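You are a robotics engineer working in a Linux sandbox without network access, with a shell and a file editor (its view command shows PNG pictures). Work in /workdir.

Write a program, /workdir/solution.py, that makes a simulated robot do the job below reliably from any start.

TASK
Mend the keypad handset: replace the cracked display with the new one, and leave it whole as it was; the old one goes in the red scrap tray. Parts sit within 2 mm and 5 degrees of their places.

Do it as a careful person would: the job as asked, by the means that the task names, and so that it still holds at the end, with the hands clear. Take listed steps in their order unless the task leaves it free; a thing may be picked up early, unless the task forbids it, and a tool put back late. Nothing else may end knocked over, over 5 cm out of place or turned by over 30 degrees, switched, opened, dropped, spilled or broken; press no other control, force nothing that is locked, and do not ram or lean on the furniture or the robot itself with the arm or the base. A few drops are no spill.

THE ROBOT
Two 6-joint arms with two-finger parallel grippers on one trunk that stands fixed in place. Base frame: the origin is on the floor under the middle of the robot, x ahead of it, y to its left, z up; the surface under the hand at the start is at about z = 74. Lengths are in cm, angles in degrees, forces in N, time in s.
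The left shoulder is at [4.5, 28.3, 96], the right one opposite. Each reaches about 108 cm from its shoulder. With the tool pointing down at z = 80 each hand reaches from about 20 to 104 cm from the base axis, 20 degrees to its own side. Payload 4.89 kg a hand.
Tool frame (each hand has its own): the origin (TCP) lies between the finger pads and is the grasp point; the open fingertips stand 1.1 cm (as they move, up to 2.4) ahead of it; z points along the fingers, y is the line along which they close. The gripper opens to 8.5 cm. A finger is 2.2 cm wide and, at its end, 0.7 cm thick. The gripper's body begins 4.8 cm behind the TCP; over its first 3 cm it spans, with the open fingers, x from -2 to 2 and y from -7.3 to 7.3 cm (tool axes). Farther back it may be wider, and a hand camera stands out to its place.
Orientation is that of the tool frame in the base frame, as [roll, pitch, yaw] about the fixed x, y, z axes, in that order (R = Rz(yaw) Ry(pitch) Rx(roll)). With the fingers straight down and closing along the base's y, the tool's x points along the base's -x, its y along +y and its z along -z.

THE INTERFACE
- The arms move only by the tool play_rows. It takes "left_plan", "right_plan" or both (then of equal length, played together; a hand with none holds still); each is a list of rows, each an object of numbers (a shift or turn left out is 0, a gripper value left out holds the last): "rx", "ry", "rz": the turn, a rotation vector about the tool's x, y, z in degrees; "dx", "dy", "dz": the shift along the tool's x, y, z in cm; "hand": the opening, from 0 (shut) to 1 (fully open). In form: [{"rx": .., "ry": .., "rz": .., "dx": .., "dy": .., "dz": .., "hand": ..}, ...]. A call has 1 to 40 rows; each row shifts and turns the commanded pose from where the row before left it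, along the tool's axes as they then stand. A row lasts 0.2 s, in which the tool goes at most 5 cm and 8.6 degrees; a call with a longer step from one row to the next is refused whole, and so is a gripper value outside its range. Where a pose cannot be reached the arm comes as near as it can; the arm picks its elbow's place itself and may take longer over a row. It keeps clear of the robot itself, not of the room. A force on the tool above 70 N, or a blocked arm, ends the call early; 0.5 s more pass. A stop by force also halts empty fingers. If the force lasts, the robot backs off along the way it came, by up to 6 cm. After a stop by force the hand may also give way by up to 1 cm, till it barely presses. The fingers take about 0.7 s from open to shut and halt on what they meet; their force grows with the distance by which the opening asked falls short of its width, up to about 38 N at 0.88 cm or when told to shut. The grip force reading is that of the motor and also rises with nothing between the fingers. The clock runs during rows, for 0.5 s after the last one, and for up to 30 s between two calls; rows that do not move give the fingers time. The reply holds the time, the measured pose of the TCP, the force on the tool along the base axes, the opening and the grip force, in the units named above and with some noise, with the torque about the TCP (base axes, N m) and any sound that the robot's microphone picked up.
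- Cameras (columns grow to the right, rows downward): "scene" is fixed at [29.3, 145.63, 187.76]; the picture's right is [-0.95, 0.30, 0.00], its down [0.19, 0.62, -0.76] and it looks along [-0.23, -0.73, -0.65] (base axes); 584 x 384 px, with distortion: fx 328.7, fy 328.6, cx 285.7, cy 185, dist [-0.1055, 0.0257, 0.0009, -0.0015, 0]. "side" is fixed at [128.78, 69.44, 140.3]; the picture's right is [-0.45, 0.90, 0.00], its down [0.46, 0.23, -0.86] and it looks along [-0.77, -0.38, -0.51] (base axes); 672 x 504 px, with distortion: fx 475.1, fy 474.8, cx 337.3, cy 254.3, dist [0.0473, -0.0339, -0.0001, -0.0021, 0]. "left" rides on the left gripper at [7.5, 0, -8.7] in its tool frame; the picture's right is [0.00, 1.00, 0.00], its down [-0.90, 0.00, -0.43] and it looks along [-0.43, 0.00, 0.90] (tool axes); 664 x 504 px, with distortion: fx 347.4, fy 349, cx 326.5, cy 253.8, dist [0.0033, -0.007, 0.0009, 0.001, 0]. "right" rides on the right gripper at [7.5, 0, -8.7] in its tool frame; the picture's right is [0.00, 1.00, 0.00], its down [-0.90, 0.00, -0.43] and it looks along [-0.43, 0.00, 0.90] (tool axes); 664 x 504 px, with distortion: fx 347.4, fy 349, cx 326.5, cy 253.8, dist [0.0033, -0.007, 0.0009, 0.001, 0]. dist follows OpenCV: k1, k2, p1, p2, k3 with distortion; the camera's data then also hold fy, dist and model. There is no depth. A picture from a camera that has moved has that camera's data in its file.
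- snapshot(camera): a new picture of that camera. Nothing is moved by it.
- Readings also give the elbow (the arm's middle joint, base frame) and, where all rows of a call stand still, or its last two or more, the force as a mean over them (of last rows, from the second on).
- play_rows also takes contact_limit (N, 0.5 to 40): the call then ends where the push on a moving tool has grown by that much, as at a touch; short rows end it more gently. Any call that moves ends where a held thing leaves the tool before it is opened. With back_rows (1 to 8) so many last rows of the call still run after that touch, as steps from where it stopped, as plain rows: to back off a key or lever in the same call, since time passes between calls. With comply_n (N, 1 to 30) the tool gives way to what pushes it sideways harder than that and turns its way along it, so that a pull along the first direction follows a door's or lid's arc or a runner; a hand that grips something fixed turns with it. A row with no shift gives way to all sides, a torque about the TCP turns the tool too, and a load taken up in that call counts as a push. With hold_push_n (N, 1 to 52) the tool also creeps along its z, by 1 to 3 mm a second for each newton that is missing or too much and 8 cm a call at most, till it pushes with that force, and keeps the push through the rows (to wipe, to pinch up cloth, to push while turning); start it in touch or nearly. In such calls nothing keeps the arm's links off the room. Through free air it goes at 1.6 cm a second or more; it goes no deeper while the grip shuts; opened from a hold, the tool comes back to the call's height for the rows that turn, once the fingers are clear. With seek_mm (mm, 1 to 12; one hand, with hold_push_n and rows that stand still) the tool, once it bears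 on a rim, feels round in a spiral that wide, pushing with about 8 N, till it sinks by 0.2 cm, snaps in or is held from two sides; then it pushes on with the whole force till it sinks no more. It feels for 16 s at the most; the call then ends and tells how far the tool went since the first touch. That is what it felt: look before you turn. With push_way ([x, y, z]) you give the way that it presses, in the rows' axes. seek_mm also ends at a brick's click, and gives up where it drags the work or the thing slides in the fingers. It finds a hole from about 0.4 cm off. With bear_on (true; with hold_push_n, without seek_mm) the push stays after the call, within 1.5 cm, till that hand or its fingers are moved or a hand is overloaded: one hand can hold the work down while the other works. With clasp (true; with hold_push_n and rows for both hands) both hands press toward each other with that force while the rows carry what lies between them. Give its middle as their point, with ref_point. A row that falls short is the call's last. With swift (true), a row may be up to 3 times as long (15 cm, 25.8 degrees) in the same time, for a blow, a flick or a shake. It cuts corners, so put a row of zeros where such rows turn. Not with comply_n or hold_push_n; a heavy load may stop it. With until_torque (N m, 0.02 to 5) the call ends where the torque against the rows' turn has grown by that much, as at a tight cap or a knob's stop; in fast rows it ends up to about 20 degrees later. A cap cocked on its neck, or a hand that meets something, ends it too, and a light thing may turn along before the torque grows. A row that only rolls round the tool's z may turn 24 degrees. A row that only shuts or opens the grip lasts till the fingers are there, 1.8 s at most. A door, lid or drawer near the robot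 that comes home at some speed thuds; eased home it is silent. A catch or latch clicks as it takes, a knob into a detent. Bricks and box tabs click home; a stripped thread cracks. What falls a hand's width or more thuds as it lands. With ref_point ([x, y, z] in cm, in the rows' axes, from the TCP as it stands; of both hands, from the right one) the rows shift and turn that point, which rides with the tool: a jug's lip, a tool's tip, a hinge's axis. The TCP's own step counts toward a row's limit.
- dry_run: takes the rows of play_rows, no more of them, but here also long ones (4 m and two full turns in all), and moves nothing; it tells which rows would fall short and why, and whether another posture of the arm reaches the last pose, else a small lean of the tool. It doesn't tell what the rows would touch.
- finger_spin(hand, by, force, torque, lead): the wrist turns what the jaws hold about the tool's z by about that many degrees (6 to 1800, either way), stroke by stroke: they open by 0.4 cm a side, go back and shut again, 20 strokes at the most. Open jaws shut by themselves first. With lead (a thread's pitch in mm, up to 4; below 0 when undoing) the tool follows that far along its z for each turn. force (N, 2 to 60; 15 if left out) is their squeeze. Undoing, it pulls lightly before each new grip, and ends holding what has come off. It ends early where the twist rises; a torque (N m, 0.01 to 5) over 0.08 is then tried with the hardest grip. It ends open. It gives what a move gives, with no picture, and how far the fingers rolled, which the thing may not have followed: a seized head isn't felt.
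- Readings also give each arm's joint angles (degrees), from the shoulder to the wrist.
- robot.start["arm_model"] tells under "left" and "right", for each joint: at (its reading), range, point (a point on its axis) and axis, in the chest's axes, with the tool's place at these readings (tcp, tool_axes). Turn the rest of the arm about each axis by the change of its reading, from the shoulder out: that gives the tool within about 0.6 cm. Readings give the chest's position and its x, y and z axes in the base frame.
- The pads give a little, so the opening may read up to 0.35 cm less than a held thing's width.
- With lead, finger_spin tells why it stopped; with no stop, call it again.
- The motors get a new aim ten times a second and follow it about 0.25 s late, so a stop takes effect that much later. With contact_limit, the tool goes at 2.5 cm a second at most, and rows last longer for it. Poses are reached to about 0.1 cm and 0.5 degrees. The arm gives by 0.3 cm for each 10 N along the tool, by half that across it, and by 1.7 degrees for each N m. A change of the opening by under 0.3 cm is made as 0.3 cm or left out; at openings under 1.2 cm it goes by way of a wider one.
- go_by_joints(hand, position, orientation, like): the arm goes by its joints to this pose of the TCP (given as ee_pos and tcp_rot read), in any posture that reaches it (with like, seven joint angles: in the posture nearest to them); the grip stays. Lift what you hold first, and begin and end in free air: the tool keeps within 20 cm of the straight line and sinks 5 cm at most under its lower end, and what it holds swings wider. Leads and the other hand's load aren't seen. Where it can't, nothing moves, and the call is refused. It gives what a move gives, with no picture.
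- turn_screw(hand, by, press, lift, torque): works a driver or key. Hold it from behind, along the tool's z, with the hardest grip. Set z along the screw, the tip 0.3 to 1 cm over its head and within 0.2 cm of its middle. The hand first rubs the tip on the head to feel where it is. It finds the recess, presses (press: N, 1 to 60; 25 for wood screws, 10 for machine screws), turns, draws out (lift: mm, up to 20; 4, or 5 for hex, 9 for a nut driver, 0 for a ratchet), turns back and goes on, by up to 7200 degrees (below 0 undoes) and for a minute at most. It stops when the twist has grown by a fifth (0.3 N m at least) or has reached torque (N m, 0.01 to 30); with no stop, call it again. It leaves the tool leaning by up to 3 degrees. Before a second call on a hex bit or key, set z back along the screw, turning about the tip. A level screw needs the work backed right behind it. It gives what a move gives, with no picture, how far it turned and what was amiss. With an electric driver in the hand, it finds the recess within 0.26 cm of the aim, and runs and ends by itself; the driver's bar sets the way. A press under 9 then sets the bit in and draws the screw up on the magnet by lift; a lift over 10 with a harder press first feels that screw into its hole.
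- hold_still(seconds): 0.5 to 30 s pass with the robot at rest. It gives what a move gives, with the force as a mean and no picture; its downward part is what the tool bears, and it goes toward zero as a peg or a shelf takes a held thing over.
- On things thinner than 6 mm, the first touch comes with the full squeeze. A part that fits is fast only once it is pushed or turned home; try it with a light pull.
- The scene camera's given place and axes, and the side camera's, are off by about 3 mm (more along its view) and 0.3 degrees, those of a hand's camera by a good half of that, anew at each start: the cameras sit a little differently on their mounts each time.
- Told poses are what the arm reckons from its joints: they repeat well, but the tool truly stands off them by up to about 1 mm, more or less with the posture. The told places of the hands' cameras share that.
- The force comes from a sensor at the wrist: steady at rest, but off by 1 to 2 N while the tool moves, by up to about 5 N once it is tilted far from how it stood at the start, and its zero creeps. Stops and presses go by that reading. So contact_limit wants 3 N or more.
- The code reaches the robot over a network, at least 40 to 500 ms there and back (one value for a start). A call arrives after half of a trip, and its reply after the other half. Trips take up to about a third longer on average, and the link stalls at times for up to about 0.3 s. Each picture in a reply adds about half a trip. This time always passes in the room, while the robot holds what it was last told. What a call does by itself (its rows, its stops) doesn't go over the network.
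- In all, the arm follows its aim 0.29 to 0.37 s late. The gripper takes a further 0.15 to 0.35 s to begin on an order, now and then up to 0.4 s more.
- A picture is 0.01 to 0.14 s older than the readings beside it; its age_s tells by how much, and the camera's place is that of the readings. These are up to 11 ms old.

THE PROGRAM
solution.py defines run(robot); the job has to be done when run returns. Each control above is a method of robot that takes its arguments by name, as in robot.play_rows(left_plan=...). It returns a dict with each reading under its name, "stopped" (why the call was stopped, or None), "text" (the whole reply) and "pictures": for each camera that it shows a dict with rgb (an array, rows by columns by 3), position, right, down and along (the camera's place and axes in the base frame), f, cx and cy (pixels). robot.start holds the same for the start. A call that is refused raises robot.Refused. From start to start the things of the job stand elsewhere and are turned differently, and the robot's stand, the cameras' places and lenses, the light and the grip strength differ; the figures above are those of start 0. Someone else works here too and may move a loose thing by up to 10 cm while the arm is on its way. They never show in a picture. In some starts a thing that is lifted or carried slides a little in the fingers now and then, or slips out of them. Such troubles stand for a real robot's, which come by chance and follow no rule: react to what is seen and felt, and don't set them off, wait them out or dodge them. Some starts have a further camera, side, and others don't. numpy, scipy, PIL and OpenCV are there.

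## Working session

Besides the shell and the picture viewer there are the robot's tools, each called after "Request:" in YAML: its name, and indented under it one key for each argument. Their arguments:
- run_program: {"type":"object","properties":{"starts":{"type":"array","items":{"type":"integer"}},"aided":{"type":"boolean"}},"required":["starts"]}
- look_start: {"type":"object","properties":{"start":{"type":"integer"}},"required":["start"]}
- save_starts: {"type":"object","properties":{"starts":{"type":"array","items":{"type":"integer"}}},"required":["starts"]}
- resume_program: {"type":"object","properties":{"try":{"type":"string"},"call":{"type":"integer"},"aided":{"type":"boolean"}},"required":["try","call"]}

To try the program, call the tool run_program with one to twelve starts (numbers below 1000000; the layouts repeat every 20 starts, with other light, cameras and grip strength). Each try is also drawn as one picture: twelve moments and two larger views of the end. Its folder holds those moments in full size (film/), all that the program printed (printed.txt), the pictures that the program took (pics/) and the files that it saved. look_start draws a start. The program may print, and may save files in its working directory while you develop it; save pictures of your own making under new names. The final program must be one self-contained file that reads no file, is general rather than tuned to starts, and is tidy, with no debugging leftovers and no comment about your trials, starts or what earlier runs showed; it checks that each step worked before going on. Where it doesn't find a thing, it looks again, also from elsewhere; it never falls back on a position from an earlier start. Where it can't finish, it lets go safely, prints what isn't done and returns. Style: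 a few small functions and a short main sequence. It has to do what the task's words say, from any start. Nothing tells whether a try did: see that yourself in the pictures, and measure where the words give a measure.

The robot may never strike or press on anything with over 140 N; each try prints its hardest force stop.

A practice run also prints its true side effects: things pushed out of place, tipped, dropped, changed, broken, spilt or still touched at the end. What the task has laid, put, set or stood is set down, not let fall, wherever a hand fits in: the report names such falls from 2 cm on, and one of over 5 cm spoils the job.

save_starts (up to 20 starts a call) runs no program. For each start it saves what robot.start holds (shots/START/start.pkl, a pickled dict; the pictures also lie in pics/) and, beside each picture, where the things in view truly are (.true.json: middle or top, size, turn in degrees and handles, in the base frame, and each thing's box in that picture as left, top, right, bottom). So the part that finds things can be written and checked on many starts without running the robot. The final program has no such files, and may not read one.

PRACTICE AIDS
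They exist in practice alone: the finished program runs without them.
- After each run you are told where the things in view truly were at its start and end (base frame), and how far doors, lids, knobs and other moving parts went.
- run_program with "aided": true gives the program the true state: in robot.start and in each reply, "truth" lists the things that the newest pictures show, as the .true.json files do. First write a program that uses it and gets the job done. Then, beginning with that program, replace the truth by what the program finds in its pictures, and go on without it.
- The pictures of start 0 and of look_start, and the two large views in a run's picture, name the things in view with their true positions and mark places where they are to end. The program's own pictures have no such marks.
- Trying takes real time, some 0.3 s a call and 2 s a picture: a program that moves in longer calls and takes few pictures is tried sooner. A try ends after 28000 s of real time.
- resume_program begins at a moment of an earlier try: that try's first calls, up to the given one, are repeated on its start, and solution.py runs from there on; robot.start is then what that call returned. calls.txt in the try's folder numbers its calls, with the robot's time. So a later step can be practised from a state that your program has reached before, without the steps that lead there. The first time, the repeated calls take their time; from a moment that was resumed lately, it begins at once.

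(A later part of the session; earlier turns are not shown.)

```bash
cd /workdir; cat src/c_vision.py src/d_arm.py
```

```text
# ------------------------------------------------------------------ seeing

MAT_COLOUR = np.array([58.0, 117.0, 150.0])


def ramp(value, zero, one):
    return np.clip((value - zero) / (one - zero), 0, 1)


class View:
    """A picture of the hand camera, balanced on the colour of the work mat."""

    def __init__(self, picture, camera, hand, opening):
        self.lens, self.camera, self.hand = picture, camera, hand
        rgb = picture["rgb"].astype(np.float32)
        some = rgb[::4, ::4].reshape(-1, 3)
        mat = some[(some[:, 2] > 1.5 * some[:, 0]) & (some[:, 1] > 1.2 * some[:, 0]) & (some[:, 2] > 50)]
        self.rgb = rgb * (MAT_COLOUR / np.median(mat, 0)).astype(np.float32) if len(mat) > 200 else rgb
        self.open = np.ones(rgb.shape[:2], np.uint8)
        for block in hand_blocks(opening) if opening else []:
            hull = cv2.convexHull(self.pixels(placed(hand, block)).round().astype(np.int32))
            cv2.fillConvexPoly(self.open, hull, 0)
        self.open = cv2.erode(self.open, np.ones((5, 5), np.uint8), borderValue=0)

    def unmasked(self):
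        return View(self.lens, self.camera, self.hand, None)

    @cached_property
    def tones(self):
        """How much each pixel is of each tone, from 0 to 1; what the hand hides counts little."""
        r, g, b = np.moveaxis(cv2.GaussianBlur(self.rgb, (0, 0), 0.7) + 3, -1, 0)
        most, least = np.maximum(np.maximum(r, g), b), np.minimum(np.minimum(r, g), b)
        tones = {"orange": ramp(g / r, 0.38, 0.46) * ramp(g / r, 0.8, 0.72) * ramp(b / g, 0.9, 0.75) * ramp(r, 45, 70),
                 "red": ramp(g / r, 0.65, 0.5) * ramp(b / g, 0.6, 0.75) * ramp(r, 30, 45),
                 "green": ramp(g / np.maximum(r, b), 1.1, 1.35) * ramp(g, 55, 80),
                 "blue": ramp(b / r, 1.6, 2.0) * ramp(b / g, 1.05, 1.15) * ramp(b, 60, 80),
                 "white": ramp(least, 70, 110) * ramp(least / most, 0.65, 0.8),
                 "dark": ramp(most, 125, 85) * ramp(least / most, 0.35, 0.5)}
        return {name: np.where(self.open, tone, 0.3) for name, tone in tones.items()}

    def pixels(self, points):
        p = (points - self.camera[:3, 3]) @ self.camera[:3, :3]
        depth = np.maximum(p[..., 2], 0.5)
        x, y = np.clip(p[..., 0] / depth, -2, 2), np.clip(p[..., 1] / depth, -2, 2)
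        k1, k2, p1, p2, k3 = self.lens.get("dist", np.zeros(5))
        r2 = x * x + y * y
        gain = 1 + r2 * (k1 + r2 * (k2 + r2 * k3))
        u = x * gain + 2 * p1 * x * y + p2 * (r2 + 2 * x * x)
        v = y * gain + 2 * p2 * x * y + p1 * (r2 + 2 * y * y)
        return np.stack([self.lens["f"] * u + self.lens["cx"],
                         self.lens.get("fy", self.lens["f"]) * v + self.lens["cy"]], -1)

    def colours(self, uv):
        return np.stack([map_coordinates(self.rgb[..., c], [uv[..., 1], uv[..., 0]], order=1, mode="nearest")
                         for c in range(3)], -1)

    def index(self, uv):
        rows, columns = self.open.shape
        return np.clip(uv[..., 1] + 0.5, 0, rows - 1).astype(int), np.clip(uv[..., 0] + 0.5, 0, columns - 1).astype(int)

    def shows(self, uv):
        return self.open[self.index(uv)] > 0


def match_edges(view, shape, T, reach):
    """For each visible edge sample: its point, the way out, where the edge is seen, and how clearly."""
    edges = np.vstack(shape.edges)
    points, along, colour = edges[:, :3], edges[:, 3:6], edges[:, 6:9]
    eye = np.linalg.solve(T, view.camera[:, 3])[:3]
    facing = np.sum(np.cross(along, [0, 0, 1]) * (eye - points), 1) > 0
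    points[:, 2] -= edges[:, 9] * facing
    uv = view.pixels(placed(T, points))
    way = view.pixels(placed(T, points + 0.01 * along)) - uv
    out = np.c_[-way[:, 1], way[:, 0]] / (norm(way, axis=1, keepdims=True) + 1e-9)
    s = np.arange(-reach - 1, reach + 1.1, 0.5)
    profile = np.einsum("nsc,nc->ns", view.colours(uv[:, None] + s[:, None] * out[:, None]), colour)
    fall = (profile[:, :-4] + profile[:, 1:-3] - profile[:, 3:-1] - profile[:, 4:]) / 2
    s = s[2:-2]
    best = np.clip(np.argmax(fall * (1 - 0.4 * (s / reach) ** 2), 1), 1, len(s) - 2)
    a, b, c = (fall[np.arange(len(fall)), best + k] for k in (-1, 0, 1))
    at = s[best] + 0.5 * np.clip(0.5 * (a - c) / np.minimum(a - 2 * b + c, -1e-6), -2, 2)
    keep = view.shows(uv)
    return points[keep], out[keep], (uv + at[:, None] * out)[keep], ramp(b, 6, 20)[keep]


def match_marks(view, shape, T):
    """The same for small light marks, each of which gives two rows."""
    marks, around = np.reshape(shape.marks, (-1, 3)), grid(spaced(-0.4, 0.4, 0.05), spaced(-0.45, 0.45, 0.05), [0])
    light = view.colours(view.pixels(placed(T, marks[:, None] + around))).mean(-1)
    weight = np.maximum(light - np.median(light, 1, keepdims=True) - 8, 1e-6)
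    uv = view.pixels(placed(T, marks + weight @ around / weight.sum(1, keepdims=True)))
    keep = view.shows(uv)
    rows = marks[keep], uv[keep], 4 * ramp(weight.mean(1), 2, 6)[keep]
    points, uv, strength = (np.repeat(r, 2, 0) for r in rows)
    return points, np.tile(np.eye(2), (keep.sum(), 1)), uv, strength


FREE = (1.0, 1.0, 1.0, 10.0, 10.0, 10.0)


def fit(view, shape, start, spread=FREE, reach=6):
    """Draws the pose onto the edges in the picture. Returns it with the share of edges that agree."""
    T, step, spread = start, 1e-3, np.array(spread)
    for span in [reach, reach, (reach + 2) / 2, (reach + 2) / 2, 2, 2, 2]:
        found = zip(match_edges(view, shape, T, span), match_marks(view, shape, T))
        points, out, seen, strength = (np.concatenate(pair) for pair in found)
        for scale in (span / 2, span / 4, span / 6):
            uv = view.pixels(placed(T @ nudge(np.r_[np.zeros((1, 6)), step * np.eye(6)]), points))
            miss = np.sum((seen - uv[0]) * out, 1)
            J = np.sum((uv[1:] - uv[0]) * out, 2).T / step
            weight = strength / (1 + (miss / scale) ** 2) ** 2
            T = T @ nudge(np.linalg.solve((J.T * weight) @ J + np.diag(spread ** -2.0),
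                                          (J.T * weight) @ miss + offset(T, start) / spread ** 2))
    whole = max(len(points), 0.6 * len(np.vstack(shape.edges)))
    return T, np.sum(np.minimum(strength, 1) * (np.abs(miss) < 0.8)) / whole


def likeness(view, shape, poses):
    """How well the colours in the picture suit the shape at each pose, from 0 to 1."""
    total = 0
    for tone, weight, points in shape.areas:
        share = view.tones[tone][view.index(view.pixels(placed(poses, points)))].mean(-1)
        total = total + weight * share - min(weight, 0)
    return total / sum(abs(area[1]) for area in shape.areas)


def climb(view, shape, T, spread):
    """Moves a rough pose to where the colours suit best, by the cross-entropy method."""
    random = np.random.default_rng(0)
    mean, cover = np.zeros(6), np.diag(np.square(spread))
    for _ in range(12):
        steps = random.multivariate_normal(mean, cover, 200)
        best = steps[np.argsort(likeness(view, shape, T @ nudge(steps)))[-30:]]
        mean, cover = best.mean(0), 0.3 * cover + 0.7 * (best - mean).T @ (best - mean) / len(best)
    return T @ nudge(mean)


def rough_poses(view, shape, places, lean, count=4):
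    """The likeliest poses with this lean that have the shape's first area at one of the places."""
    tone, _, points = shape.areas[0]
    places = places[view.tones[tone][view.index(view.pixels(places))] > 0.5]
    places = places[::len(places) // 2500 + 1]
    poses, scores = [], []
    for yaw in range(0, 360, 12):
        turned = np.tile(pose(0, 0, 0, *lean, yaw) @ pose(*-points.mean(0)), (len(places), 1, 1))
        turned[:, :3, 3] += places
        poses.append(turned)
        scores.append(likeness(view, shape, turned))
    poses, scores = np.concatenate(poses), np.concatenate(scores)
    while count and np.any(scores > 0.6):
        best = poses[np.argmax(scores)]
        scores[(norm(poses[:, :2, 3] - best[:2, 3], axis=1) < 2.5) & (poses[:, :3, 0] @ best[:3, 0] > 0.7)] = 0
        count -= 1
        yield best


def settle(view, shape, rough, spread):
    """The best fit near a rough pose, with its quality."""
    rough = climb(view, shape, rough, np.array(spread) * [0.4, 0.4, 0.8, 1, 1, 0.6])
    T, agreed = max((fit(view, shape, rough @ pose(yaw=turn), spread) for turn in shape.twins), key=lambda f: f[1])
    return T, min(agreed, likeness(view, shape, T))


def cracks(view, T):
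    """The share of a display's glass that thin light lines cover."""
    light = view.colours(view.pixels(placed(T, patch(-1.4, 1.9, -1.4, 1.4, 0.54, 0.05)))).mean(-1)
    light = light.reshape(len(spaced(-1.4, 1.9, 0.05)), -1).astype(np.float32)
    return np.mean(cv2.morphologyEx(light, cv2.MORPH_TOPHAT, np.ones((9, 9))) > 14)


# ------------------------------------------------------------------ the arm

TOOL_AXES = np.diag([-1.0, 1, -1, 1])
FULL_OPENING = 8.5
TOUCH = 4


class Mishap(Exception):
    """A step went wrong in a way that another try may mend."""


class Unfinished(Exception):
    """The job can't be finished."""


def camera_pose(picture):
    T = pose(*picture["position"])
    T[:3, :3] = Rotation.from_matrix(np.c_[picture["right"], picture["down"], picture["along"]]).as_matrix()
    return T


class Arm:
    def __init__(self, robot, side):
        self.robot, self.side = robot, side
        self.shoulder = np.array([4.5, 28.3 if side == "left" else -28.3])
        self.read(robot.start)
        self.aim = self.pose
        self.told_mount = self.mount = inv(self.pose) @ camera_pose(robot.start["pictures"][side])

    def read(self, reply):
        self.pose = pose(*reply[f"{self.side}_ee_pos"], *reply[f"{self.side}_tcp_rot"]) @ TOOL_AXES
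        self.opening = reply[f"{self.side}_opening"]
        self.push = reply[f"{self.side}_wrist_force"][2]
        self.snapped = "snap" in reply["text"]

    def play(self, rows, **options):
        """Plays rows. Returns whether a touch ended them; any other stop is a mishap."""
        reply = self.robot.play_rows(**{f"{self.side}_plan": rows}, **options)
        self.read(reply)
        stopped = reply["stopped"]
        if stopped:
            self.aim = self.pose
            if "contact_limit" not in options or "changed by" not in stopped:
                raise Mishap(stopped)
        return bool(stopped)

    def follow(self, poses, **options):
        """Goes through the poses, one row each. Returns whether it touched something."""
        for first in range(0, len(poses), 40):
            leg = [self.aim] + poses[first:first + 40]
            steps = [offset(a @ TOOL_AXES, b @ TOOL_AXES).tolist() for a, b in zip(leg, leg[1:])]
            self.aim = leg[-1]
            if self.play([dict(zip(("dx", "dy", "dz", "rx", "ry", "rz"), step)) for step in steps], **options):
                return True
        if not near(self.pose, self.aim, 2.0, 5):
            self.aim = self.pose
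            raise Mishap("the arm fell short of its aim")
        return False

    def bearing(self, T):
        """The direction from the shoulder to a pose."""
        return np.degrees(np.arctan2(*(T[:2, 3] - self.shoulder)[::-1]))

    def twist(self, T):
        """How far the wrist is turned from its middle at a hand pose."""
        return (yaw_of(T) - self.bearing(T) + 180) % 360 - 180

    def reaches(self, T):
        return abs(self.twist(T)) < 150

    def line(self, start, goal, step):
        """Poses from start to goal that don't turn the wrist through its stop."""
        a, b = (np.r_[numbers(T)[:5], self.bearing(T) + self.twist(T)] for T in (start, goal))
        count = int(max(norm(b[:3] - a[:3]) / step, np.abs(b[3:] - a[3:]).sum() / 8)) + 1
        return [pose(*n) for n in np.linspace(a, b, count + 1)[1:]]

    def go(self, *goals, step=3.5, **options):
        legs = zip((self.aim,) + goals, goals)
        return self.follow([T for a, b in legs for T in self.line(a, b, step)], **options)

    def feel(self, goal, step=0.3):
        return self.go(goal, step=step, contact_limit=TOUCH)

    def steer(self, seen, wanted, step=0.3):
        """Moves gently, so that what rides with the hand comes from where it is seen to where it is wanted."""
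        return self.feel(wanted @ inv(seen) @ self.aim, step)

    def travel(self, goal, height):
        """Goes up, across at this height or more, and down."""
        height = max(height, self.aim[2, 3], goal[2, 3])
        self.go(raised(self.aim, height - self.aim[2, 3]), raised(goal, height - goal[2, 3]), goal)

    def open_to(self, cm):
        self.play([{"hand": float(np.clip(cm / FULL_OPENING, 0, 1))}])

    def look(self):
        picture = self.robot.snapshot(camera=self.side)["pictures"][self.side]
        hand = camera_pose(picture) @ inv(self.told_mount)
        return View(picture, hand @ self.mount, hand, self.opening)

    def calibrate(self, views):
        """Finds where the camera truly sits on the hand, from pictures that show the open pads."""
        fits = [(fit(view.unmasked(), PADS, view.hand, (0.5, 0.5, 0.5, 1e-3, 1e-3, 1e-3), 9), view) for view in views]
        (hand, agreed), view = max(fits, key=lambda f: f[0][1])
        if agreed < 0.7:
            raise Unfinished("the camera doesn't show the fingers clearly")
        self.mount = inv(hand) @ view.camera
```

```bash
cd /workdir; cat src/e_bench.py src/f_job.py
```

```text
# ------------------------------------------------------------------ the bench

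@dataclass(eq=False)
class Thing:
    name: str
    shape: Shape
    along: float = 0.0          # where it sits in the phone, lengthwise
    above: float = 0.0          # and upwards
    cracked: bool = None
    pose: np.ndarray = None     # where it was last seen
    seat: np.ndarray = None     # its place in the phone
    spot: np.ndarray = None     # where it waits on the mat


class Relief:
    """A height map of shapes at their poses, grown sideways by a margin."""
    CELL, HALF = 0.1, 450

    def __init__(self, centre, floor, shapes, margin):
        self.centre = centre
        self.heights = np.full((2 * self.HALF, 2 * self.HALF), floor, np.float32)
        for shape, T in shapes:
            points = placed(T, shape.skin)
            np.maximum.at(self.heights, self.cells(points), points[:, 2].astype(np.float32))
        size = 2 * round(margin / self.CELL) + 1
        self.heights = cv2.dilate(self.heights, cv2.getStructuringElement(cv2.MORPH_ELLIPSE, (size, size)))

    def cells(self, points):
        cells = np.clip((points[..., :2] - self.centre) / self.CELL + self.HALF, 0, 2 * self.HALF - 1).astype(int)
        return cells[..., 0], cells[..., 1]

    def gap(self, points):
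        """How far the points could sink before one of them touches."""
        return np.min(points[..., 2] - self.heights[self.cells(points)], -1)


def footprint(shape, ends, sides):
    x, y = np.abs(shape.skin[:, :2]).max(0)
    return patch(-x - ends, x + ends, -y - sides, y + sides, 0, 0.6)


class Bench:
    """What is known of the things on the work mat."""

    def __init__(self):
        self.cover = Thing("front cover", COVER)
        self.keys = Thing("key mat", KEYS, along=-2.85, above=0.7)
        self.frame = Thing("inner frame", FRAME, along=-0.05)
        self.old = Thing("cracked display", DISPLAY, along=3.0, cracked=True)
        self.new = Thing("new display", DISPLAY, along=3.0, cracked=False)
        self.parts = [self.cover, self.keys, self.frame, self.old, self.new]
        self.tray, self.holder = Thing("scrap tray", TRAY), Thing("holder", HOLDER)
        self.things = self.parts + [self.tray, self.holder]
        self.overviews = []

    def set_phone(self, T):
        """Takes the pose of the closed phone, and with it the seats of its parts."""
        self.phone = self.holder.pose = level(T, T[2, 3])
        self.floor = T[2, 3] - HOLDER_HEIGHT
        for part in self.parts:
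            part.seat = self.phone @ pose(part.along, 0, part.above)
            if part is not self.new:
                part.pose = part.seat

    def relief(self, without, margin, spots=False):
        others = [thing for thing in self.things if thing is not without]
        shapes = [(thing.shape, thing.pose) for thing in others if thing.pose is not None]
        shapes += [(thing.shape, thing.spot) for thing in others if spots and thing.spot is not None]
        return Relief(self.phone[:2, 3], self.floor, shapes, margin)

    def places(self):
        """Points in the space where a loose thing may lie."""
        return placed(self.phone, grid(spaced(-30, 14, 0.35), spaced(-32, 32, 0.35), [-2.7, -0.9, 0.9]))

    def is_seated(self, part, high=0.12):
        d = offset(part.seat, part.pose)
        return norm(d[:2]) < 0.15 and -0.25 < d[2] < high and norm(d[3:5]) < 1.5 and abs(d[5]) < 2.5

    def lies_clear(self, part):
        """Whether the part lies flat on the mat with room around it."""
        around = placed(level(part.pose, self.floor), footprint(part.shape, 0.3, 1.2))
        return tilt_of(part.pose) < 3 and part.pose[2, 3] < self.floor + 0.3 and self.relief(part, 0.1).gap(around) > -0.1

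    def is_in_tray(self, part):
        corners = placed(inv(self.tray.pose) @ part.pose, part.shape.skin)
        return np.all(np.abs(corners[:, :2]) < [5.0, 5.5]) and corners[:, 2].max() < 2.0

    def free_spot(self, part, wish, turn=0):
        """The free piece of mat nearest to a pose, away from the paths of the displays."""
        spots = self.phone @ nudge(np.array([[x, y, -HOLDER_HEIGHT, 0, 0, turn]
                                             for x, y in product(range(-24, 7), range(-24, 25))], float))
        cost = norm(spots[:, :2, 3] - wish[:2, 3], axis=1)
        for end in (self.tray.pose, self.new.pose):
            path = np.linspace(self.new.seat[:2, 3], end[:2, 3], 12)[4:]
            cost += 2 * np.maximum(0, 9 - norm(spots[:, None, :2, 3] - path, axis=2).min(1))
        relief = self.relief(part, 0.3, spots=True)
        under = placed(spots, footprint(part.shape, 0.8, 0.8))
        blue = np.max([view.tones["blue"][view.index(view.pixels(under))] for view in self.overviews], 0)
        for room in (2.7, 1.6):
            around = placed(spots, footprint(part.shape, room / 2, room))
            free = (relief.gap(around) > -0.1) & (np.mean(blue > 0.5, 1) > 0.995)
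            if free.any():
                return spots[np.argmin(np.where(free, cost, np.inf))]
        raise Unfinished(f"there is no free place for the {part.name}")


# ------------------------------------------------------------------ finding things

SURVEY_HEIGHT = 106
SURVEY_PLACES = [(50, 3, 0), (60, 5, -30), (50, 22, 0), (50, -14, -30), (38, 5, 0)]
OVERVIEWS = [(-3, 0, 0), (-12, 12, 0), (-12, -12, 0), (2, 12, 30), (2, -12, -30), (-14, 0, 60), (-14, 0, -60)]
LEANS = [(0, 0), (35, 0), (-35, 0), (0, 35), (0, -35)]
UPRIGHT = (1.0, 1.0, 1.0, 0.5, 0.5, 10.0)
CONVINCING = 0.72


class Finder:
    def __init__(self, arm, bench):
        self.arm, self.bench = arm, bench

    @property
    def safe_height(self):
        return self.bench.floor + 9.5

    def look_from(self, T):
        self.arm.travel(T, self.safe_height)
        return self.arm.look()

    def overview(self, x, y, turn):
        return self.bench.phone @ pose(x, y, 20, 0, 15, turn)

    def find_phone(self):
        for x, y, yaw in SURVEY_PLACES:
            self.arm.travel(pose(x, y, SURVEY_HEIGHT, 0, 20, yaw), SURVEY_HEIGHT + 6)
            view = self.arm.look()
            places = grid(spaced(x - 30, x + 35, 0.4), spaced(y - 35, y + 35, 0.4), [75, 79, 83])
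            for rough in rough_poses(view, COVER, places, (0, 0)):
                T, quality = settle(view, COVER, rough, (1, 1, 3, 0.5, 0.5, 10))
                around = view.pixels(placed(T, ring(11, 7, -HOLDER_HEIGHT)))
                if quality > CONVINCING and view.tones["blue"][view.index(around)].mean() > 0.45:
                    return T
        raise Unfinished("the phone isn't to be seen")

    def survey(self):
        """Finds the phone, the new display and the tray, and a place on the mat for each part."""
        bench = self.bench
        bench.set_phone(self.find_phone())
        views = [self.look_from(self.overview(*where)) for where in OVERVIEWS[:3]]
        self.arm.calibrate(views)
        bench.overviews = [View(view.lens, view.hand @ self.arm.mount, view.hand, FULL_OPENING) for view in views]
        for thing in (bench.tray, bench.new):
            thing.pose = self.sight(bench.overviews[0], thing)
            self.find(thing)
        bench.things.append(Thing("display rest", REST, pose=bench.new.pose))
        self.find(bench.cover)
        bench.set_phone(bench.cover.pose)
        for part in (bench.frame, bench.keys, bench.cover):
            part.spot = bench.free_spot(part, part.seat)

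    def is_plausible(self, view, thing, T, quality):
        slack = 0.06 * norm(view.camera[:3, 3] - T[:3, 3])
        return (quality > CONVINCING and -slack < T[2, 3] - self.bench.floor < 7
                and (thing.cracked is None or thing.cracked == (cracks(view, T) > 0.09)))

    def track(self, view, thing, guess):
        """The thing's pose close to a guess, or None."""
        spread = UPRIGHT if thing.shape is TRAY else FREE
        T, agreed = fit(view, thing.shape, guess, spread)
        quality = min(agreed, likeness(view, thing.shape, T))
        if quality < 0.85:
            T, quality = max((T, quality), settle(view, thing.shape, guess, spread), key=lambda f: f[1])
        return T if self.is_plausible(view, thing, T, quality) else None

    def sight(self, view, thing):
        """The thing's pose anywhere in the picture, or None."""
        T = None if thing.pose is None else self.track(view, thing, thing.pose)
        if T is not None:
            return T
        leans, spread = (LEANS[:1], UPRIGHT) if thing.shape is TRAY else (LEANS, FREE)
        for lean in leans:
            fits = [settle(view, thing.shape, rough, spread)
                    for rough in rough_poses(view, thing.shape, self.bench.places(), lean)]
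            fits = [f for f in fits if self.is_plausible(view, thing, *f)]
            if fits:
                return max(fits, key=lambda f: f[1])[0]
        return None

    def over(self, T):
        """The hand pose for a close look at a thing."""
        hand = level(T, self.safe_height)
        return hand if self.arm.reaches(hand) else hand @ pose(yaw=180)

    def find(self, thing):
        """Looks for a thing, from more and more places, until a close look confirms its pose."""
        vantages = [self.overview(*where) for where in OVERVIEWS]
        if thing.pose is not None:
            vantages[:0] = [self.over(thing.pose), self.over(thing.pose) @ pose(1, 0, 4, 0, 22)]
        if self.arm.opening < FULL_OPENING - 0.3:
            self.arm.open_to(FULL_OPENING)
        for vantage in vantages:
            for _ in range(3):
                view = self.look_from(vantage)
                T = self.sight(view, thing)
                if T is None:
                    break
                thing.pose, vantage = T, self.over(T)
                if near(view.hand, vantage, 2.0, 15):
                    return
        raise Unfinished(f"the {thing.name} isn't to be seen")


# ------------------------------------------------------------------ handling parts

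@dataclass
class Grip:
    hand: np.ndarray    # the hand's pose in the part's frame
    width: float
    opening: float


class Handler:
    def __init__(self, arm, bench, finder):
        self.arm, self.bench, self.finder = arm, bench, finder
        self.held = self.width = self.in_hand = None
        self.cover_home = False

    def choose_grip(self, part):
        """The plainest grip for which the fingers find room."""
        relief, options = self.bench.relief(part, 0.1), []
        for width, turn, reach, low, high in part.shape.grips:
            for slack, back, shift, pitch in product((1.2, 0.6), (0, 180), np.linspace(-reach, reach, 9),
                                                     (0, 15, -15, 30, -30, 50, -50)):
                tips = pose(yaw=turn + back) @ pose(shift, 0, low + 0.6 * abs(np.sin(np.radians(pitch))), pitch=pitch)
                hand = tips @ pose(z=fingertip(width))
                lean = tilt_of(part.pose @ hand)
                if lean < 45 and self.arm.reaches(part.pose @ hand):
                    cost = abs(shift) + abs(pitch) / 8 + lean / 15 + (slack < 1) + 3 * bool(turn or back)
                    options.append((cost, high - low, Grip(hand, width, width + slack)))
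        points, best = {}, None
        for cost, leeway, grip in sorted(options, key=lambda option: option[0]):
            if grip.opening not in points:
                opened = hand_points(grip.opening)
                points[grip.opening] = np.r_[hand_points(grip.width), opened, opened + [0, 0, 1.0]]
            lacking = max(0.0, 0.06 - relief.gap(placed(part.pose @ grip.hand, points[grip.opening])))
            cost += 5 * lacking + 100 * max(0.0, lacking - leeway)
            if best is None or cost < best[0]:
                best = cost, Grip(inv(part.pose) @ raised(part.pose @ grip.hand, min(lacking, leeway)), grip.width, grip.opening)
        if best is None:
            raise Unfinished(f"the {part.name} lies so that the hand can't take it")
        return best[1]

    def look_at_lying(self, part):
        """Renews the pose of the part that the hand is closing in on. Returns the hand's pose."""
        view = self.arm.look()
        T = self.finder.track(view, part, part.pose)
        if T is None or not near(T, part.pose, 0.8, 8):
            raise Mishap("it isn't where it was")
        part.pose = T
        return view.hand

    def look_at_held(self):
        """Renews the pose of the held part."""
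        view = self.arm.look()
        if abs(self.arm.opening - self.width) > 0.4:
            raise Mishap("it has left the fingers")
        T = self.finder.track(view, self.held, view.hand @ self.in_hand)
        if T is None:
            raise Mishap("it isn't seen in the fingers")
        self.held.pose, self.in_hand = T, inv(view.hand) @ T

    def pick(self, part):
        arm, grip = self.arm, self.choose_grip(part)
        start = part.pose @ grip.hand @ pose(z=part.shape.skin[:, 2].max() + 0.3)
        arm.travel(raised(start, max(0.0, self.finder.safe_height - start[2, 3])), self.finder.safe_height)
        arm.open_to(grip.opening)
        if arm.feel(start, step=0.5):
            raise Mishap("something is in the fingers' way")
        arm.steer(self.look_at_lying(part), part.pose @ grip.hand)
        hand = self.look_at_lying(part)
        miss = offset(part.pose @ grip.hand, hand)
        if miss[2] > 0.25:
            raise Mishap("the fingers don't get down beside it")
        if norm(miss[:3]) > 0.08 or norm(miss[3:]) > 0.8:
            arm.steer(hand, part.pose @ grip.hand)
            hand = self.look_at_lying(part)
        self.held, self.width, self.in_hand = part, grip.width, inv(hand) @ part.pose
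        fast = part is self.bench.cover and self.bench.is_seated(part, high=0.5)
        arm.open_to(grip.width - (0.9 if part is self.bench.cover else 0.7))
        if abs(arm.opening - grip.width) > 0.4:
            raise Mishap("the fingers didn't close on it")
        lay = part.pose[2, 3]
        arm.go(raised(arm.aim, 1.8 if fast else 1.0), step=0.2)
        self.look_at_held()
        if part.pose[2, 3] < lay + 0.5:
            raise Mishap("it didn't come up")

    def carry(self, target):
        """Brings the held part over a target, as low as the things on the way allow."""
        arm, relief = self.arm, self.bench.relief(self.held, 0.8)
        load = placed(self.in_hand, self.held.shape.skin[::7])
        points = np.r_[load, hand_points(self.width)]
        path = [arm.aim] + arm.line(arm.aim, target @ inv(self.in_hand), 1.2)
        heights = [T[2, 3] + max(0.4 - relief.gap(placed(T, points)), self.bench.floor + 2.6 - placed(T, load)[:, 2].min())
                   for T in path]
        path = [raised(T, z - T[2, 3]) for T, z in zip(path, maximum_filter1d(heights, 3))]
        if path[0][2, 3] > arm.aim[2, 3] + 0.1:
            arm.go(path[0], step=0.8)
        arm.go(*path[1:], step=1.5)
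        self.look_at_held()

    def release(self):
        arm, self.held = self.arm, None
        arm.go(arm.pose)
        arm.open_to(max(arm.opening, self.width) + 0.8)
        arm.go(raised(arm.aim, 1.5), step=0.5)

    def set_down(self, target):
        """Lowers the held part onto a flat target and lets go. Returns False if something is in the way."""
        self.arm.steer(self.held.pose, raised(target, 0.6), step=0.5)
        self.look_at_held()
        self.arm.steer(self.held.pose, target, step=0.1)
        self.look_at_held()
        return self.held.pose[2, 3] < target[2, 3] + 0.7

    def put_aside(self, part):
        bench = self.bench
        for _ in range(4):
            wish = part.pose if part.spot is None else part.spot
            turn = next(t for t in (0, 45, -45, 90, -90) if self.arm.reaches(
                pose(*wish[:3, 3], yaw=yaw_of(bench.phone) + t) @ inv(self.in_hand)))
            spot = bench.free_spot(part, wish, turn)
            self.carry(spot)
            if self.set_down(spot):
                return self.release()
            bench.things.append(Thing("something", part.shape, pose=part.pose))
        raise Unfinished(f"there is no free place for the {part.name}")

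    def scrap(self, part):
        tray = self.bench.tray
        for _ in range(4):
            spots = [level(tray.pose, self.bench.floor + 0.4) @ pose(yaw=turn) for turn in range(0, 360, 90)]
            spot = min(spots, key=lambda T: abs(self.arm.twist(T @ inv(self.in_hand)) - self.arm.twist(self.arm.aim)))
            self.carry(spot)
            if self.tray_stays() and self.set_down(spot) and self.tray_stays():
                return self.release()
        raise Mishap("the tray keeps moving")

    def tray_stays(self):
        tray = self.bench.tray
        before, now = tray.pose, self.finder.sight(self.arm.look(), tray)
        if now is None:
            raise Mishap("the tray is gone")
        tray.pose = now
        return norm(now[:2, 3] - before[:2, 3]) < 1.0

    def suits_seat(self, part):
        """Whether the part lies in the fingers so that it can go into its seat."""
        hand = part.seat @ inv(self.in_hand)
        points = placed(hand, np.r_[hand_points(self.width), hand_points(self.width + 0.8)])
        return (self.arm.reaches(hand) and tilt_of(hand) < 12 and norm(offset(part.seat, hand)[:2]) < 1.6
                and self.bench.relief(part, 0.1).gap(points) > -0.05)

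    def align(self, part, height):
        """Brings the held part exactly over its seat."""
        wanted = raised(part.seat, height)
        for _ in range(4):
            touched = self.arm.steer(part.pose, wanted)
            self.look_at_held()
            miss = offset(wanted, part.pose)
            if touched or (norm(miss[:2]) < 0.04 and norm(miss[3:5]) < 0.8 and abs(miss[5]) < 0.35):
                return

    def seat(self, part):
        arm, is_cover = self.arm, part is self.bench.cover
        if self.suits_seat(part):
            self.carry(part.seat)
        for _ in range(3):
            if not self.suits_seat(part):
                break
            self.align(part, max(0.8, part.pose[2, 3] - part.seat[2, 3] - 0.2))
            self.align(part, 0.6)
            arm.steer(part.pose, raised(part.seat, -0.4), step=0.1)
            arm.go(raised(arm.aim, -0.15))
            self.look_at_held()
            if self.bench.is_seated(part, high=0.4 if is_cover else 0.12):
                if is_cover:
                    self.press_home(30)
                return self.release()
            arm.go(raised(arm.pose, 1.0), step=0.3)
            self.look_at_held()
        self.put_aside(part)

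    def press_home(self, most):
        """Pushes down, a little harder each time, until the cover snaps in."""
        for _ in range(14):
            self.cover_home = self.arm.snapped
            if self.cover_home or self.arm.push > most:
                return
            self.arm.go(raised(self.arm.aim, -0.15))

    def free_hand(self):
        """Sets down what the hand still holds, or else just opens it."""
        part = self.held
        if part is not None and abs(self.arm.opening - self.width) < 0.4 and self.arm.pose[2, 3] > 0:
            try:
                return self.put_aside(part)
            except Mishap:
                pass
        if part is not None:
            part.pose = self.arm.pose @ self.in_hand
        self.held = None
        self.arm.go(raised(self.arm.aim, max(0.0, self.finder.safe_height - self.arm.aim[2, 3])), step=1.0)

    def bring(self, part, arrived, put, tries):
        """Moves a part with `put` until a look shows that it has arrived."""
        for tried in range(tries + 1):
            self.finder.find(part)
            if arrived(part) or tried == tries:
                return arrived(part)
            try:
                self.pick(part)
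                put(part)
            except Mishap as mishap:
                print(f"{part.name}: {mishap}")
                self.free_hand()


# ------------------------------------------------------------------ the job

def set_aside(handler, part):
    if not handler.bring(part, handler.bench.lies_clear, handler.put_aside, tries=6):
        raise Unfinished(f"the {part.name} couldn't be laid on the mat")


def throw_out(handler, part):
    if not handler.bring(part, handler.bench.is_in_tray, handler.scrap, tries=6):
        raise Unfinished(f"the {part.name} isn't in the tray")


def assemble(handler, layers):
    """Seats the layers in order. After trouble with one, the one below is checked again."""
    layer = 0
    for _ in range(24):
        if handler.bring(layers[layer], handler.bench.is_seated, handler.seat, tries=1):
            layer += 1
            if layer == len(layers):
                return
        else:
            set_aside(handler, layers[layer])
            layer = max(0, layer - 1)
    raise Unfinished(f"the {layers[layer].name} doesn't go into its place")


def run(robot):
    arm, bench = Arm(robot, "left"), Bench()
    finder = Finder(arm, bench)
    handler = Handler(arm, bench, finder)
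    other = Arm(robot, "right")
    other.travel(pose(35, -45, SURVEY_HEIGHT + 6), other.pose[2, 3] + 8)
    try:
        finder.survey()
        for part in (bench.cover, bench.keys, bench.frame):
            set_aside(handler, part)
        throw_out(handler, bench.old)
        assemble(handler, [bench.new, bench.frame, bench.keys, bench.cover])
        print("The handset is mended.")
    except (Mishap, Unfinished) as trouble:
        print(f"Not done: {trouble}.")
        handler.free_hand()
    arm.go(raised(arm.aim, 12))
```

```bash
cd /workdir; cat tools/dev.py tools/build.sh tools/ev.py tools/show.py; ls runs
```

```text
# ================= development harness (not part of the final program) =================
import pickle as _pk, sys as _sys, time as _time, traceback as _tb
np.set_printoptions(precision=2, suppress=True, linewidth=200)
_log, _truth, _out = [], {}, open('dev.txt', 'w')
def _say(*a): print(*a, file=_out, flush=True)
def _true(name):
    t = _truth.get({'scrap tray': 'red scrap tray'}.get(name, name))
    return None if t is None else (pose(*t['centre'][:2], t['foot_top_z'][0], yaw=t['yaw'] + 90), t['tilt'])
def _stack(): return '>'.join(f.name for f in _tb.extract_stack()[:-2] if f.name[0] not in '_<' and f.filename == _stack.__code__.co_filename and f.name != 'run')
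class _Spy:
    def __init__(s, r): s.r, s.start, s.n, s.t = r, r.start, 0, 0
    def __getattr__(s, k): return getattr(s.r, k)
    def snapshot(s, **k):
        rep = s.r.snapshot(**k); s.n += 1; _truth.update({t['name']: t for t in rep.get('truth', [])}); s.seen = [t['name'] for t in rep.get('truth', [])]; return rep
    def play_rows(s, **k):
        rep = s.r.play_rows(**k); s.n += 1; s.t = rep['time']
        ex = [l for l in rep['text'].split('\n') if l.startswith('heard')]
        if rep['stopped'] or ex: _say('   call', s.n, _stack(), 'F', rep['left_wrist_force'], 'z', rep['left_ee_pos'][2], 'open', rep['left_opening'], (rep['stopped'] or '')[:50], *ex)
        return rep
_look = Arm.look
def _spy_look(self):
    v = _look(self); pic = dict(v.lens); pic['rgb'] = cv2.imencode('.png', pic['rgb'], [cv2.IMWRITE_PNG_COMPRESSION, 1])[1]
    v.no = len(_log); _log.append(dict(tag=_stack(), pic=pic, camera=v.camera, hand=v.hand, open=self.opening, truth=dict(_truth), call=self.robot.n, seen=self.robot.seen, fits=[])); return v
Arm.look = _spy_look
def _wrap(name):
    f = getattr(Finder, name)
    def _w(self, view, thing, *a):
        t0 = _time.time(); T = f(self, view, thing, *a); no = getattr(view, 'no', -1)
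        if name == 'track' and 'sight' in _stack(): return T
        s = 'NONE'; tr = _true(thing.name)
        if T is not None:
            q = fit(view, thing.shape, T, (.01,) * 6, 2)[1]
            s = 'q %.2f/%.2f at %s' % (q, likeness(view, thing.shape, T), offset(self.bench.phone, T))
            if thing.seat is not None and near(thing.seat, T, 2.5, 10): s = 'q %.2f/%.2f seat %s' % (q, likeness(view, thing.shape, T), offset(thing.seat, T))
            if tr: s += ' err %s' % offset(tr[0], T)[[0, 1, 2, 5]] + (' tilt %d/%d' % (tr[1], tilt_of(T)) if tr[1] else '')
            if no >= 0: _log[no]['fits'].append((thing.name, T))
        elif tr: s += ' true %s tilt %s' % (offset(self.bench.phone, tr[0]), tr[1])
        _say('#%d c%d' % (no, _log[no]['call']), _stack().replace('bring>', '').replace('look_at_', ''), thing.name, s, '%.1fs' % (_time.time() - t0) if _time.time() - t0 > 1 else '')
        return T
    setattr(Finder, name, _w)
_wrap('track'); _wrap('sight')
_fs = Bench.free_spot
def _free_spot(self, part, *a):
    t0 = _time.time(); T = _fs(self, part, *a); _say('   spot', part.name, offset(self.phone, T)[[0, 1, 5]], '%.1fs' % (_time.time() - t0)); return T
Bench.free_spot = _free_spot
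_cg = Handler.choose_grip
def _choose_grip(self, part):
    t0 = _time.time(); g = _cg(self, part); _say('   grip', part.name, numbers(g.hand), g.width, '%.1f' % g.opening, '%.1fs' % (_time.time() - t0)); return g
Handler.choose_grip = _choose_grip
_print = print
def print(*a, **k):
    _print(*a, **k)
    if 'file' not in k: _print('>>>>', *a, file=_out, flush=True)
_run = run
def run(robot):
    spy = _Spy(robot)
    try: _run(spy)
    finally:
        _pk.dump(_log, open('log.pkl', 'wb')); print('calls', spy.n, 'pictures', len(_log), 'time', spy.t)
#!/bin/bash
cd /workdir
cat src/*.py > out/final.py
if [ "$1" = final ]; then cp out/final.py solution.py; else cat out/final.py tools/dev.py "$@" > solution.py; fi
python -m py_compile solution.py && wc -l out/final.py
import sys,glob,pickle; sys.path.insert(0,'/workdir/tools')
exec(''.join(open(f).read() for f in sorted(glob.glob('/workdir/src/*.py'))))
np.set_printoptions(precision=2,suppress=True,linewidth=170)
def load(run):
    run=glob.glob(f'/workdir/runs/{run}')[-1]
    return pickle.load(open(run+'/log.pkl','rb'))
def view_of(e,mask=True):
    pic=dict(e['pic']); pic['rgb']=cv2.imdecode(pic['rgb'],1)
    return View(pic,e['camera'],e['hand'],e['open'] if mask else 0)
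def true_pose(t): return pose(*t['centre'][:2],t['foot_top_z'][0],yaw=t['yaw']+90)
SH={'front cover':COVER,'inner frame':FRAME,'key mat':KEYS,'cracked display':DISPLAY,'new display':DISPLAY,'red scrap tray':TRAY,'scrap tray':TRAY}
def draw(view,fits,S=1,crop=None,text=''):
    im=(255*(np.clip(view.rgb,0,255)/255)**.85)[...,::-1].astype(np.uint8)
    im=cv2.resize(im,None,fx=S,fy=S,interpolation=cv2.INTER_CUBIC if S>=1 else cv2.INTER_AREA)
    for shape,T in fits:
        if isinstance(shape,str): shape=SH[shape]
        points,out,seen,strength=match_edges(view,shape,T,2); uv=view.pixels(placed(T,points))
        for a,b,s in zip(uv,seen,strength):
            cv2.circle(im,tuple(((a+.5)*S*16-8).astype(int)),14,(0,255,0) if s>.5 and norm(a-b)<.8 else (0,0,255),-1,cv2.LINE_AA,4)
    if crop is not None: c=(np.array(crop)*S).astype(int); im=im[c[1]:c[3],c[0]:c[2]].copy()
    cv2.putText(im,text,(4,14),0,0.45,(0,255,255),1)
    return im
def sheet(ims,name='/workdir/out/a.png',width=1800):
    rows=[[]]
    for im in ims:
        if sum(i.shape[1] for i in rows[-1])+im.shape[1]>width and rows[-1]: rows.append([])
        rows[-1].append(im[:,:width])
    out=[]; width=max(sum(i.shape[1] for i in r) for r in rows)
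    for r in rows:
        h=max(i.shape[0] for i in r); x=np.hstack([np.pad(i,((0,h-i.shape[0]),(0,0),(0,0))) for i in r]); out.append(np.pad(x,((0,0),(0,width-x.shape[1]),(0,0))))
    cv2.imwrite(name,np.vstack(out))
exec(open('/workdir/tools/ev.py').read())
# show.py scale run:idx,idx-idx ...
S=float(sys.argv[1]); ims=[]
for a in sys.argv[2:]:
    run,ids=a.split(':'); log=load(run)
    for p in ids.split(','):
        lo,_,hi=p.partition('~')
        for i in range(int(lo),int(hi or lo)+1):
            if i<len(log): e=log[i]; ims.append(draw(view_of(e),e['fits'],S,text=f"{run} #{i} {e['tag'][-34:]}"))
sheet(ims)
002_start0
003_start0
004_start0
005_start0
006_start0
007_start1
007_start2
007_start3
007_start7
008_start1
008_start2
008_start3
008_start7
010_start0
011_start0
```

```bash
cd /workdir; tools/build.sh
```

```text
957 out/final.py
```

Request:
run_program:
  starts: [1,2,3,7]
  aided: true

```text
start 1: the program ran to its end; ended at 29 s after 17 calls; force stops 0; side effects: none; picture: runs/012_start1/film.png
truly, at the start (base frame, cm): new display middle [44.3, 4.2, 75.8], turned -160.0 degrees; inner frame middle [56.7, 0.5, 78.1], turned -135.0 degrees; key mat middle [54.7, 2.5, 78.7], turned -135.0 degrees; phone body middle [56.8, 0.5, 77.4], turned -135.0 degrees; front cover middle [56.8, 0.5, 78.2], turned -135.0 degrees; cracked display middle [58.9, -1.6, 77.9], turned -135.0 degrees; keypad scrap top [43.3, -13.9, 74.6], turned 46.0 degrees; leaflet middle [83.9, -13.8, 87.3], turned -141.0 degrees; display rest middle [44.3, 4.2, 74.9], turned -160.0 degrees; red scrap tray middle [43.3, -13.9, 75.3], turned 46.0 degrees; black charger middle [74.8, 32.8, 75.0], turned -40.0 degrees
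truly, at the end (base frame, cm): new display middle [44.3, 4.2, 75.8], turned -160.0 degrees; inner frame middle [56.7, 0.5, 78.1], turned -135.0 degrees; key mat middle [54.7, 2.5, 78.7], turned -135.0 degrees; phone body middle [56.8, 0.5, 77.4], turned -135.0 degrees; front cover middle [56.8, 0.5, 78.2], turned -135.0 degrees; cracked display middle [58.9, -1.6, 77.9], turned -135.0 degrees; keypad scrap top [43.3, -13.9, 74.6], turned 46.0 degrees; display rest middle [44.3, 4.2, 74.9], turned -160.0 degrees; red scrap tray middle [43.3, -13.9, 75.3], turned 46.0 degrees; leaflet middle [83.9, -13.8, 87.3], turned -141.0 degrees; boxed phone middle [85.4, 22.0, 74.8], turned -47.0 degrees; black charger middle [74.8, 32.8, 75.0], turned -40.0 degrees
truly, parts that move: brown mailer right inner wall turns from 90 (shut) to 0 (open) degrees: 0 at the start, 0 to 0 on the way, 0 at the end; brown mailer right wall top turns from 90 (shut) to 0 (open) degrees: 0 at the start, 0 to 0 on the way, 0 at the end
Not done: there is no free place for the front cover.
calls 17 pictures 7 time 28.7

start 2: the program ran to its end; ended at 334 s after 290 calls; force stops 0; side effects: none; picture: runs/012_start2/film.png
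truly, at the start (base frame, cm): new display middle [42.8, 3.6, 75.8], turned -106.0 degrees; inner frame middle [63.8, 7.6, 78.1], turned -135.0 degrees; key mat middle [61.8, 9.6, 78.7], turned -135.0 degrees; phone body middle [63.9, 7.6, 77.4], turned -135.0 degrees; front cover middle [63.9, 7.6, 78.2], turned -135.0 degrees; cracked display middle [66.0, 5.4, 77.9], turned -135.0 degrees; keypad scrap top [60.3, -5.9, 74.6], turned -59.0 degrees; leaflet middle [88.0, -12.7, 87.3], turned -140.0 degrees; red scrap tray middle [60.3, -5.9, 75.3], turned -59.0 degrees; black charger middle [81.9, 39.9, 75.0], turned -40.0 degrees; brown mailer right inner wall middle [90.5, 46.3, 74.1], turned to 0.0 degrees (shut 90.0, open 0.0); boxed phone middle [92.5, 29.1, 74.8], turned -47.0 degrees; brown mailer right wall top middle [93.0, 48.8, 74.1], turned to 0.0 degrees (shut 90.0, open 0.0); display rest middle [42.8, 3.6, 74.9], turned -106.0 degrees; brown mailer right front ear middle [90.4, 58.2, 74.1], turned to -0.0 degrees (shut 90.0, open 0.0); brown mailer right outer wall middle [95.6, 51.4, 74.1], turned to -0.0 degrees (shut 90.0, open 0.0)
truly, at the end (base frame, cm): new display middle [66.0, 5.4, 77.9], turned -135.0 degrees; inner frame middle [63.8, 7.6, 78.1], turned -135.0 degrees; key mat middle [61.8, 9.5, 78.7], turned -135.0 degrees; phone body middle [63.9, 7.6, 77.4], turned -135.0 degrees; front cover middle [63.9, 7.6, 78.2], turned -135.0 degrees; cracked display middle [60.5, -5.7, 74.8], turned -149.0 degrees; keypad scrap top [60.3, -5.9, 74.6], turned -59.0 degrees; red scrap tray middle [60.3, -5.9, 75.3], turned -59.0 degrees; display rest middle [42.8, 3.6, 74.9], turned -106.0 degrees; leaflet middle [88.0, -12.7, 87.3], turned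 -140.0 degrees; boxed phone middle [92.5, 29.1, 74.8], turned -47.0 degrees; black charger middle [81.9, 39.9, 75.0], turned -40.0 degrees
truly, parts that move: brown mailer right inner wall turns from 90 (shut) to 0 (open) degrees: 0 at the start, 0 to 0 on the way, 0 at the end; brown mailer right wall top turns from 90 (shut) to 0 (open) degrees: 0 at the start, 0 to 0 on the way, 0 at the end; brown mailer right front ear turns from 90 (shut) to 0 (open) degrees: -0 at the start, -0 to -0 on the way, -0 at the end; brown mailer right outer wall turns from 90 (shut) to 0 (open) degrees: -0 at the start, -0 to -0 on the way, -0 at the end; brown mailer right back ear turns from 90 (shut) to 0 (open) degrees: 0 at the start, 0 to 0 on the way, 0 at the end; brown mailer right lid wing turns from 90 (shut) to 0 (open) degrees: 0 at the start, 0 to 0 on the way, 0 at the end
inner frame: it isn't where it was
The handset is mended.
calls 290 pictures 108 time 333.9

start 3: the program ran to its end; ended at 308 s after 254 calls; force stops 0; side effects: none; picture: runs/012_start3/film.png
truly, at the start (base frame, cm): new display middle [50.4, 5.9, 75.8], turned -169.0 degrees; inner frame middle [63.8, 0.5, 78.1], turned -135.0 degrees; key mat middle [61.8, 2.5, 78.7], turned -135.0 degrees; phone body middle [63.9, 0.5, 77.4], turned -135.0 degrees; front cover middle [63.9, 0.5, 78.2], turned -135.0 degrees; cracked display middle [66.0, -1.6, 77.9], turned -135.0 degrees; keypad scrap top [52.0, -13.5, 74.6], turned -50.0 degrees; leaflet middle [88.4, -18.3, 87.3], turned -134.0 degrees; black charger middle [81.9, 32.8, 75.0], turned -40.0 degrees; display rest middle [50.4, 5.9, 74.9], turned -169.0 degrees; red scrap tray middle [52.0, -13.5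, 75.3], turned -50.0 degrees; boxed phone middle [92.5, 22.0, 74.8], turned -47.0 degrees; brown mailer right inner wall middle [90.5, 39.3, 74.1], turned to 0.0 degrees (shut 90.0, open 0.0); brown mailer right wall top middle [93.0, 41.7, 74.1], turned to 0.0 degrees (shut 90.0, open 0.0)
truly, at the end (base frame, cm): new display middle [66.0, -1.7, 77.9], turned -135.0 degrees; inner frame middle [63.8, 0.5, 78.1], turned -135.0 degrees; key mat middle [61.9, 2.5, 78.7], turned -135.0 degrees; phone body middle [63.9, 0.5, 77.4], turned -135.0 degrees; front cover middle [63.9, 0.5, 78.2], turned -135.0 degrees; cracked display middle [52.0, -13.5, 74.8], turned -140.0 degrees; keypad scrap top [52.0, -13.5, 74.6], turned -50.0 degrees; display rest middle [50.4, 5.9, 74.9], turned -169.0 degrees; red scrap tray middle [52.0, -13.5, 75.3], turned -50.0 degrees; leaflet middle [88.4, -18.3, 87.3], turned -134.0 degrees; boxed phone middle [92.5, 22.0, 74.8], turned -47.0 degrees; black charger middle [81.9, 32.8, 75.0], turned -40.0 degrees
truly, parts that move: brown mailer right inner wall turns from 90 (shut) to 0 (open) degrees: 0 at the start, 0 to 0 on the way, 0 at the end; brown mailer right wall top turns from 90 (shut) to 0 (open) degrees: 0 at the start, 0 to 0 on the way, 0 at the end; brown mailer right outer wall turns from 90 (shut) to 0 (open) degrees: -0 at the start, -0 to -0 on the way, -0 at the end; brown mailer right back ear turns from 90 (shut) to 0 (open) degrees: 0 at the start, 0 to 0 on the way, 0 at the end
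key mat: stopped in row 13 (left hand): the held thing left the tool; the commanded pose is now the measured one
inner frame: stopped in row 1 (left hand): the held thing left the tool; the commanded pose is now the measured one
The handset is mended.
calls 254 pictures 90 time 308.1

start 7: the program ran to its end; ended at 287 s after 258 calls; force stops 0; side effects: none; picture: runs/012_start7/film.png
truly, at the start (base frame, cm): new display middle [33.6, -8.2, 75.8], turned -67.0 degrees; inner frame middle [44.7, 10.5, 78.1], turned -90.0 degrees; key mat middle [41.9, 10.5, 78.7], turned -90.0 degrees; phone body middle [44.8, 10.5, 77.4], turned -90.0 degrees; front cover middle [44.8, 10.5, 78.2], turned -90.0 degrees; cracked display middle [47.8, 10.5, 77.9], turned -90.0 degrees; keypad scrap top [52.1, 0.6, 74.6], turned -18.0 degrees; red scrap tray middle [52.1, 0.6, 75.3], turned -18.0 degrees; boxed phone middle [49.8, 46.0, 74.8], turned -2.0 degrees; leaflet middle [75.1, 7.8, 87.3], turned -96.0 degrees; display rest middle [33.6, -8.2, 74.9], turned -67.0 degrees; black charger middle [34.7, 46.1, 75.0], turned 5.0 degrees; brown mailer right lid wing middle [53.4, 65.9, 74.1], turned to 0.0 degrees (shut 90.0, open 0.0); brown mailer right inner wall middle [36.3, 56.8, 74.1], turned to 0.0 degrees (shut 90.0, open 0.0)
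truly, at the end (base frame, cm): new display middle [47.8, 10.5, 77.9], turned -90.0 degrees; inner frame middle [44.8, 10.5, 78.1], turned -90.0 degrees; key mat middle [41.9, 10.5, 78.7], turned -90.0 degrees; phone body middle [44.8, 10.5, 77.4], turned -90.0 degrees; front cover middle [44.8, 10.5, 78.2], turned -90.0 degrees; cracked display middle [51.9, 0.5, 74.8], turned -108.0 degrees; keypad scrap top [52.1, 0.6, 74.6], turned -18.0 degrees; red scrap tray middle [52.1, 0.6, 75.3], turned -18.0 degrees; display rest middle [33.6, -8.2, 74.9], turned -67.0 degrees; leaflet middle [75.1, 7.8, 87.3], turned -96.0 degrees; boxed phone middle [49.8, 46.0, 74.8], turned -2.0 degrees; black charger middle [34.7, 46.1, 75.0], turned 5.0 degrees
truly, parts that move: brown mailer right lid wing turns from 90 (shut) to 0 (open) degrees: 0 at the start, 0 to 0 on the way, 0 at the end; brown mailer right inner wall turns from 90 (shut) to 0 (open) degrees: 0 at the start, 0 to 0 on the way, 0 at the end; brown mailer right wall top turns from 90 (shut) to 0 (open) degrees: 0 at the start, 0 to 0 on the way, 0 at the end; brown mailer right outer wall turns from 90 (shut) to 0 (open) degrees: -0 at the start, -0 to -0 on the way, -0 at the end; brown mailer right back ear turns from 90 (shut) to 0 (open) degrees: 0 at the start, 0 to 0 on the way, 0 at the end
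The handset is mended.
calls 258 pictures 95 time 287.4
```

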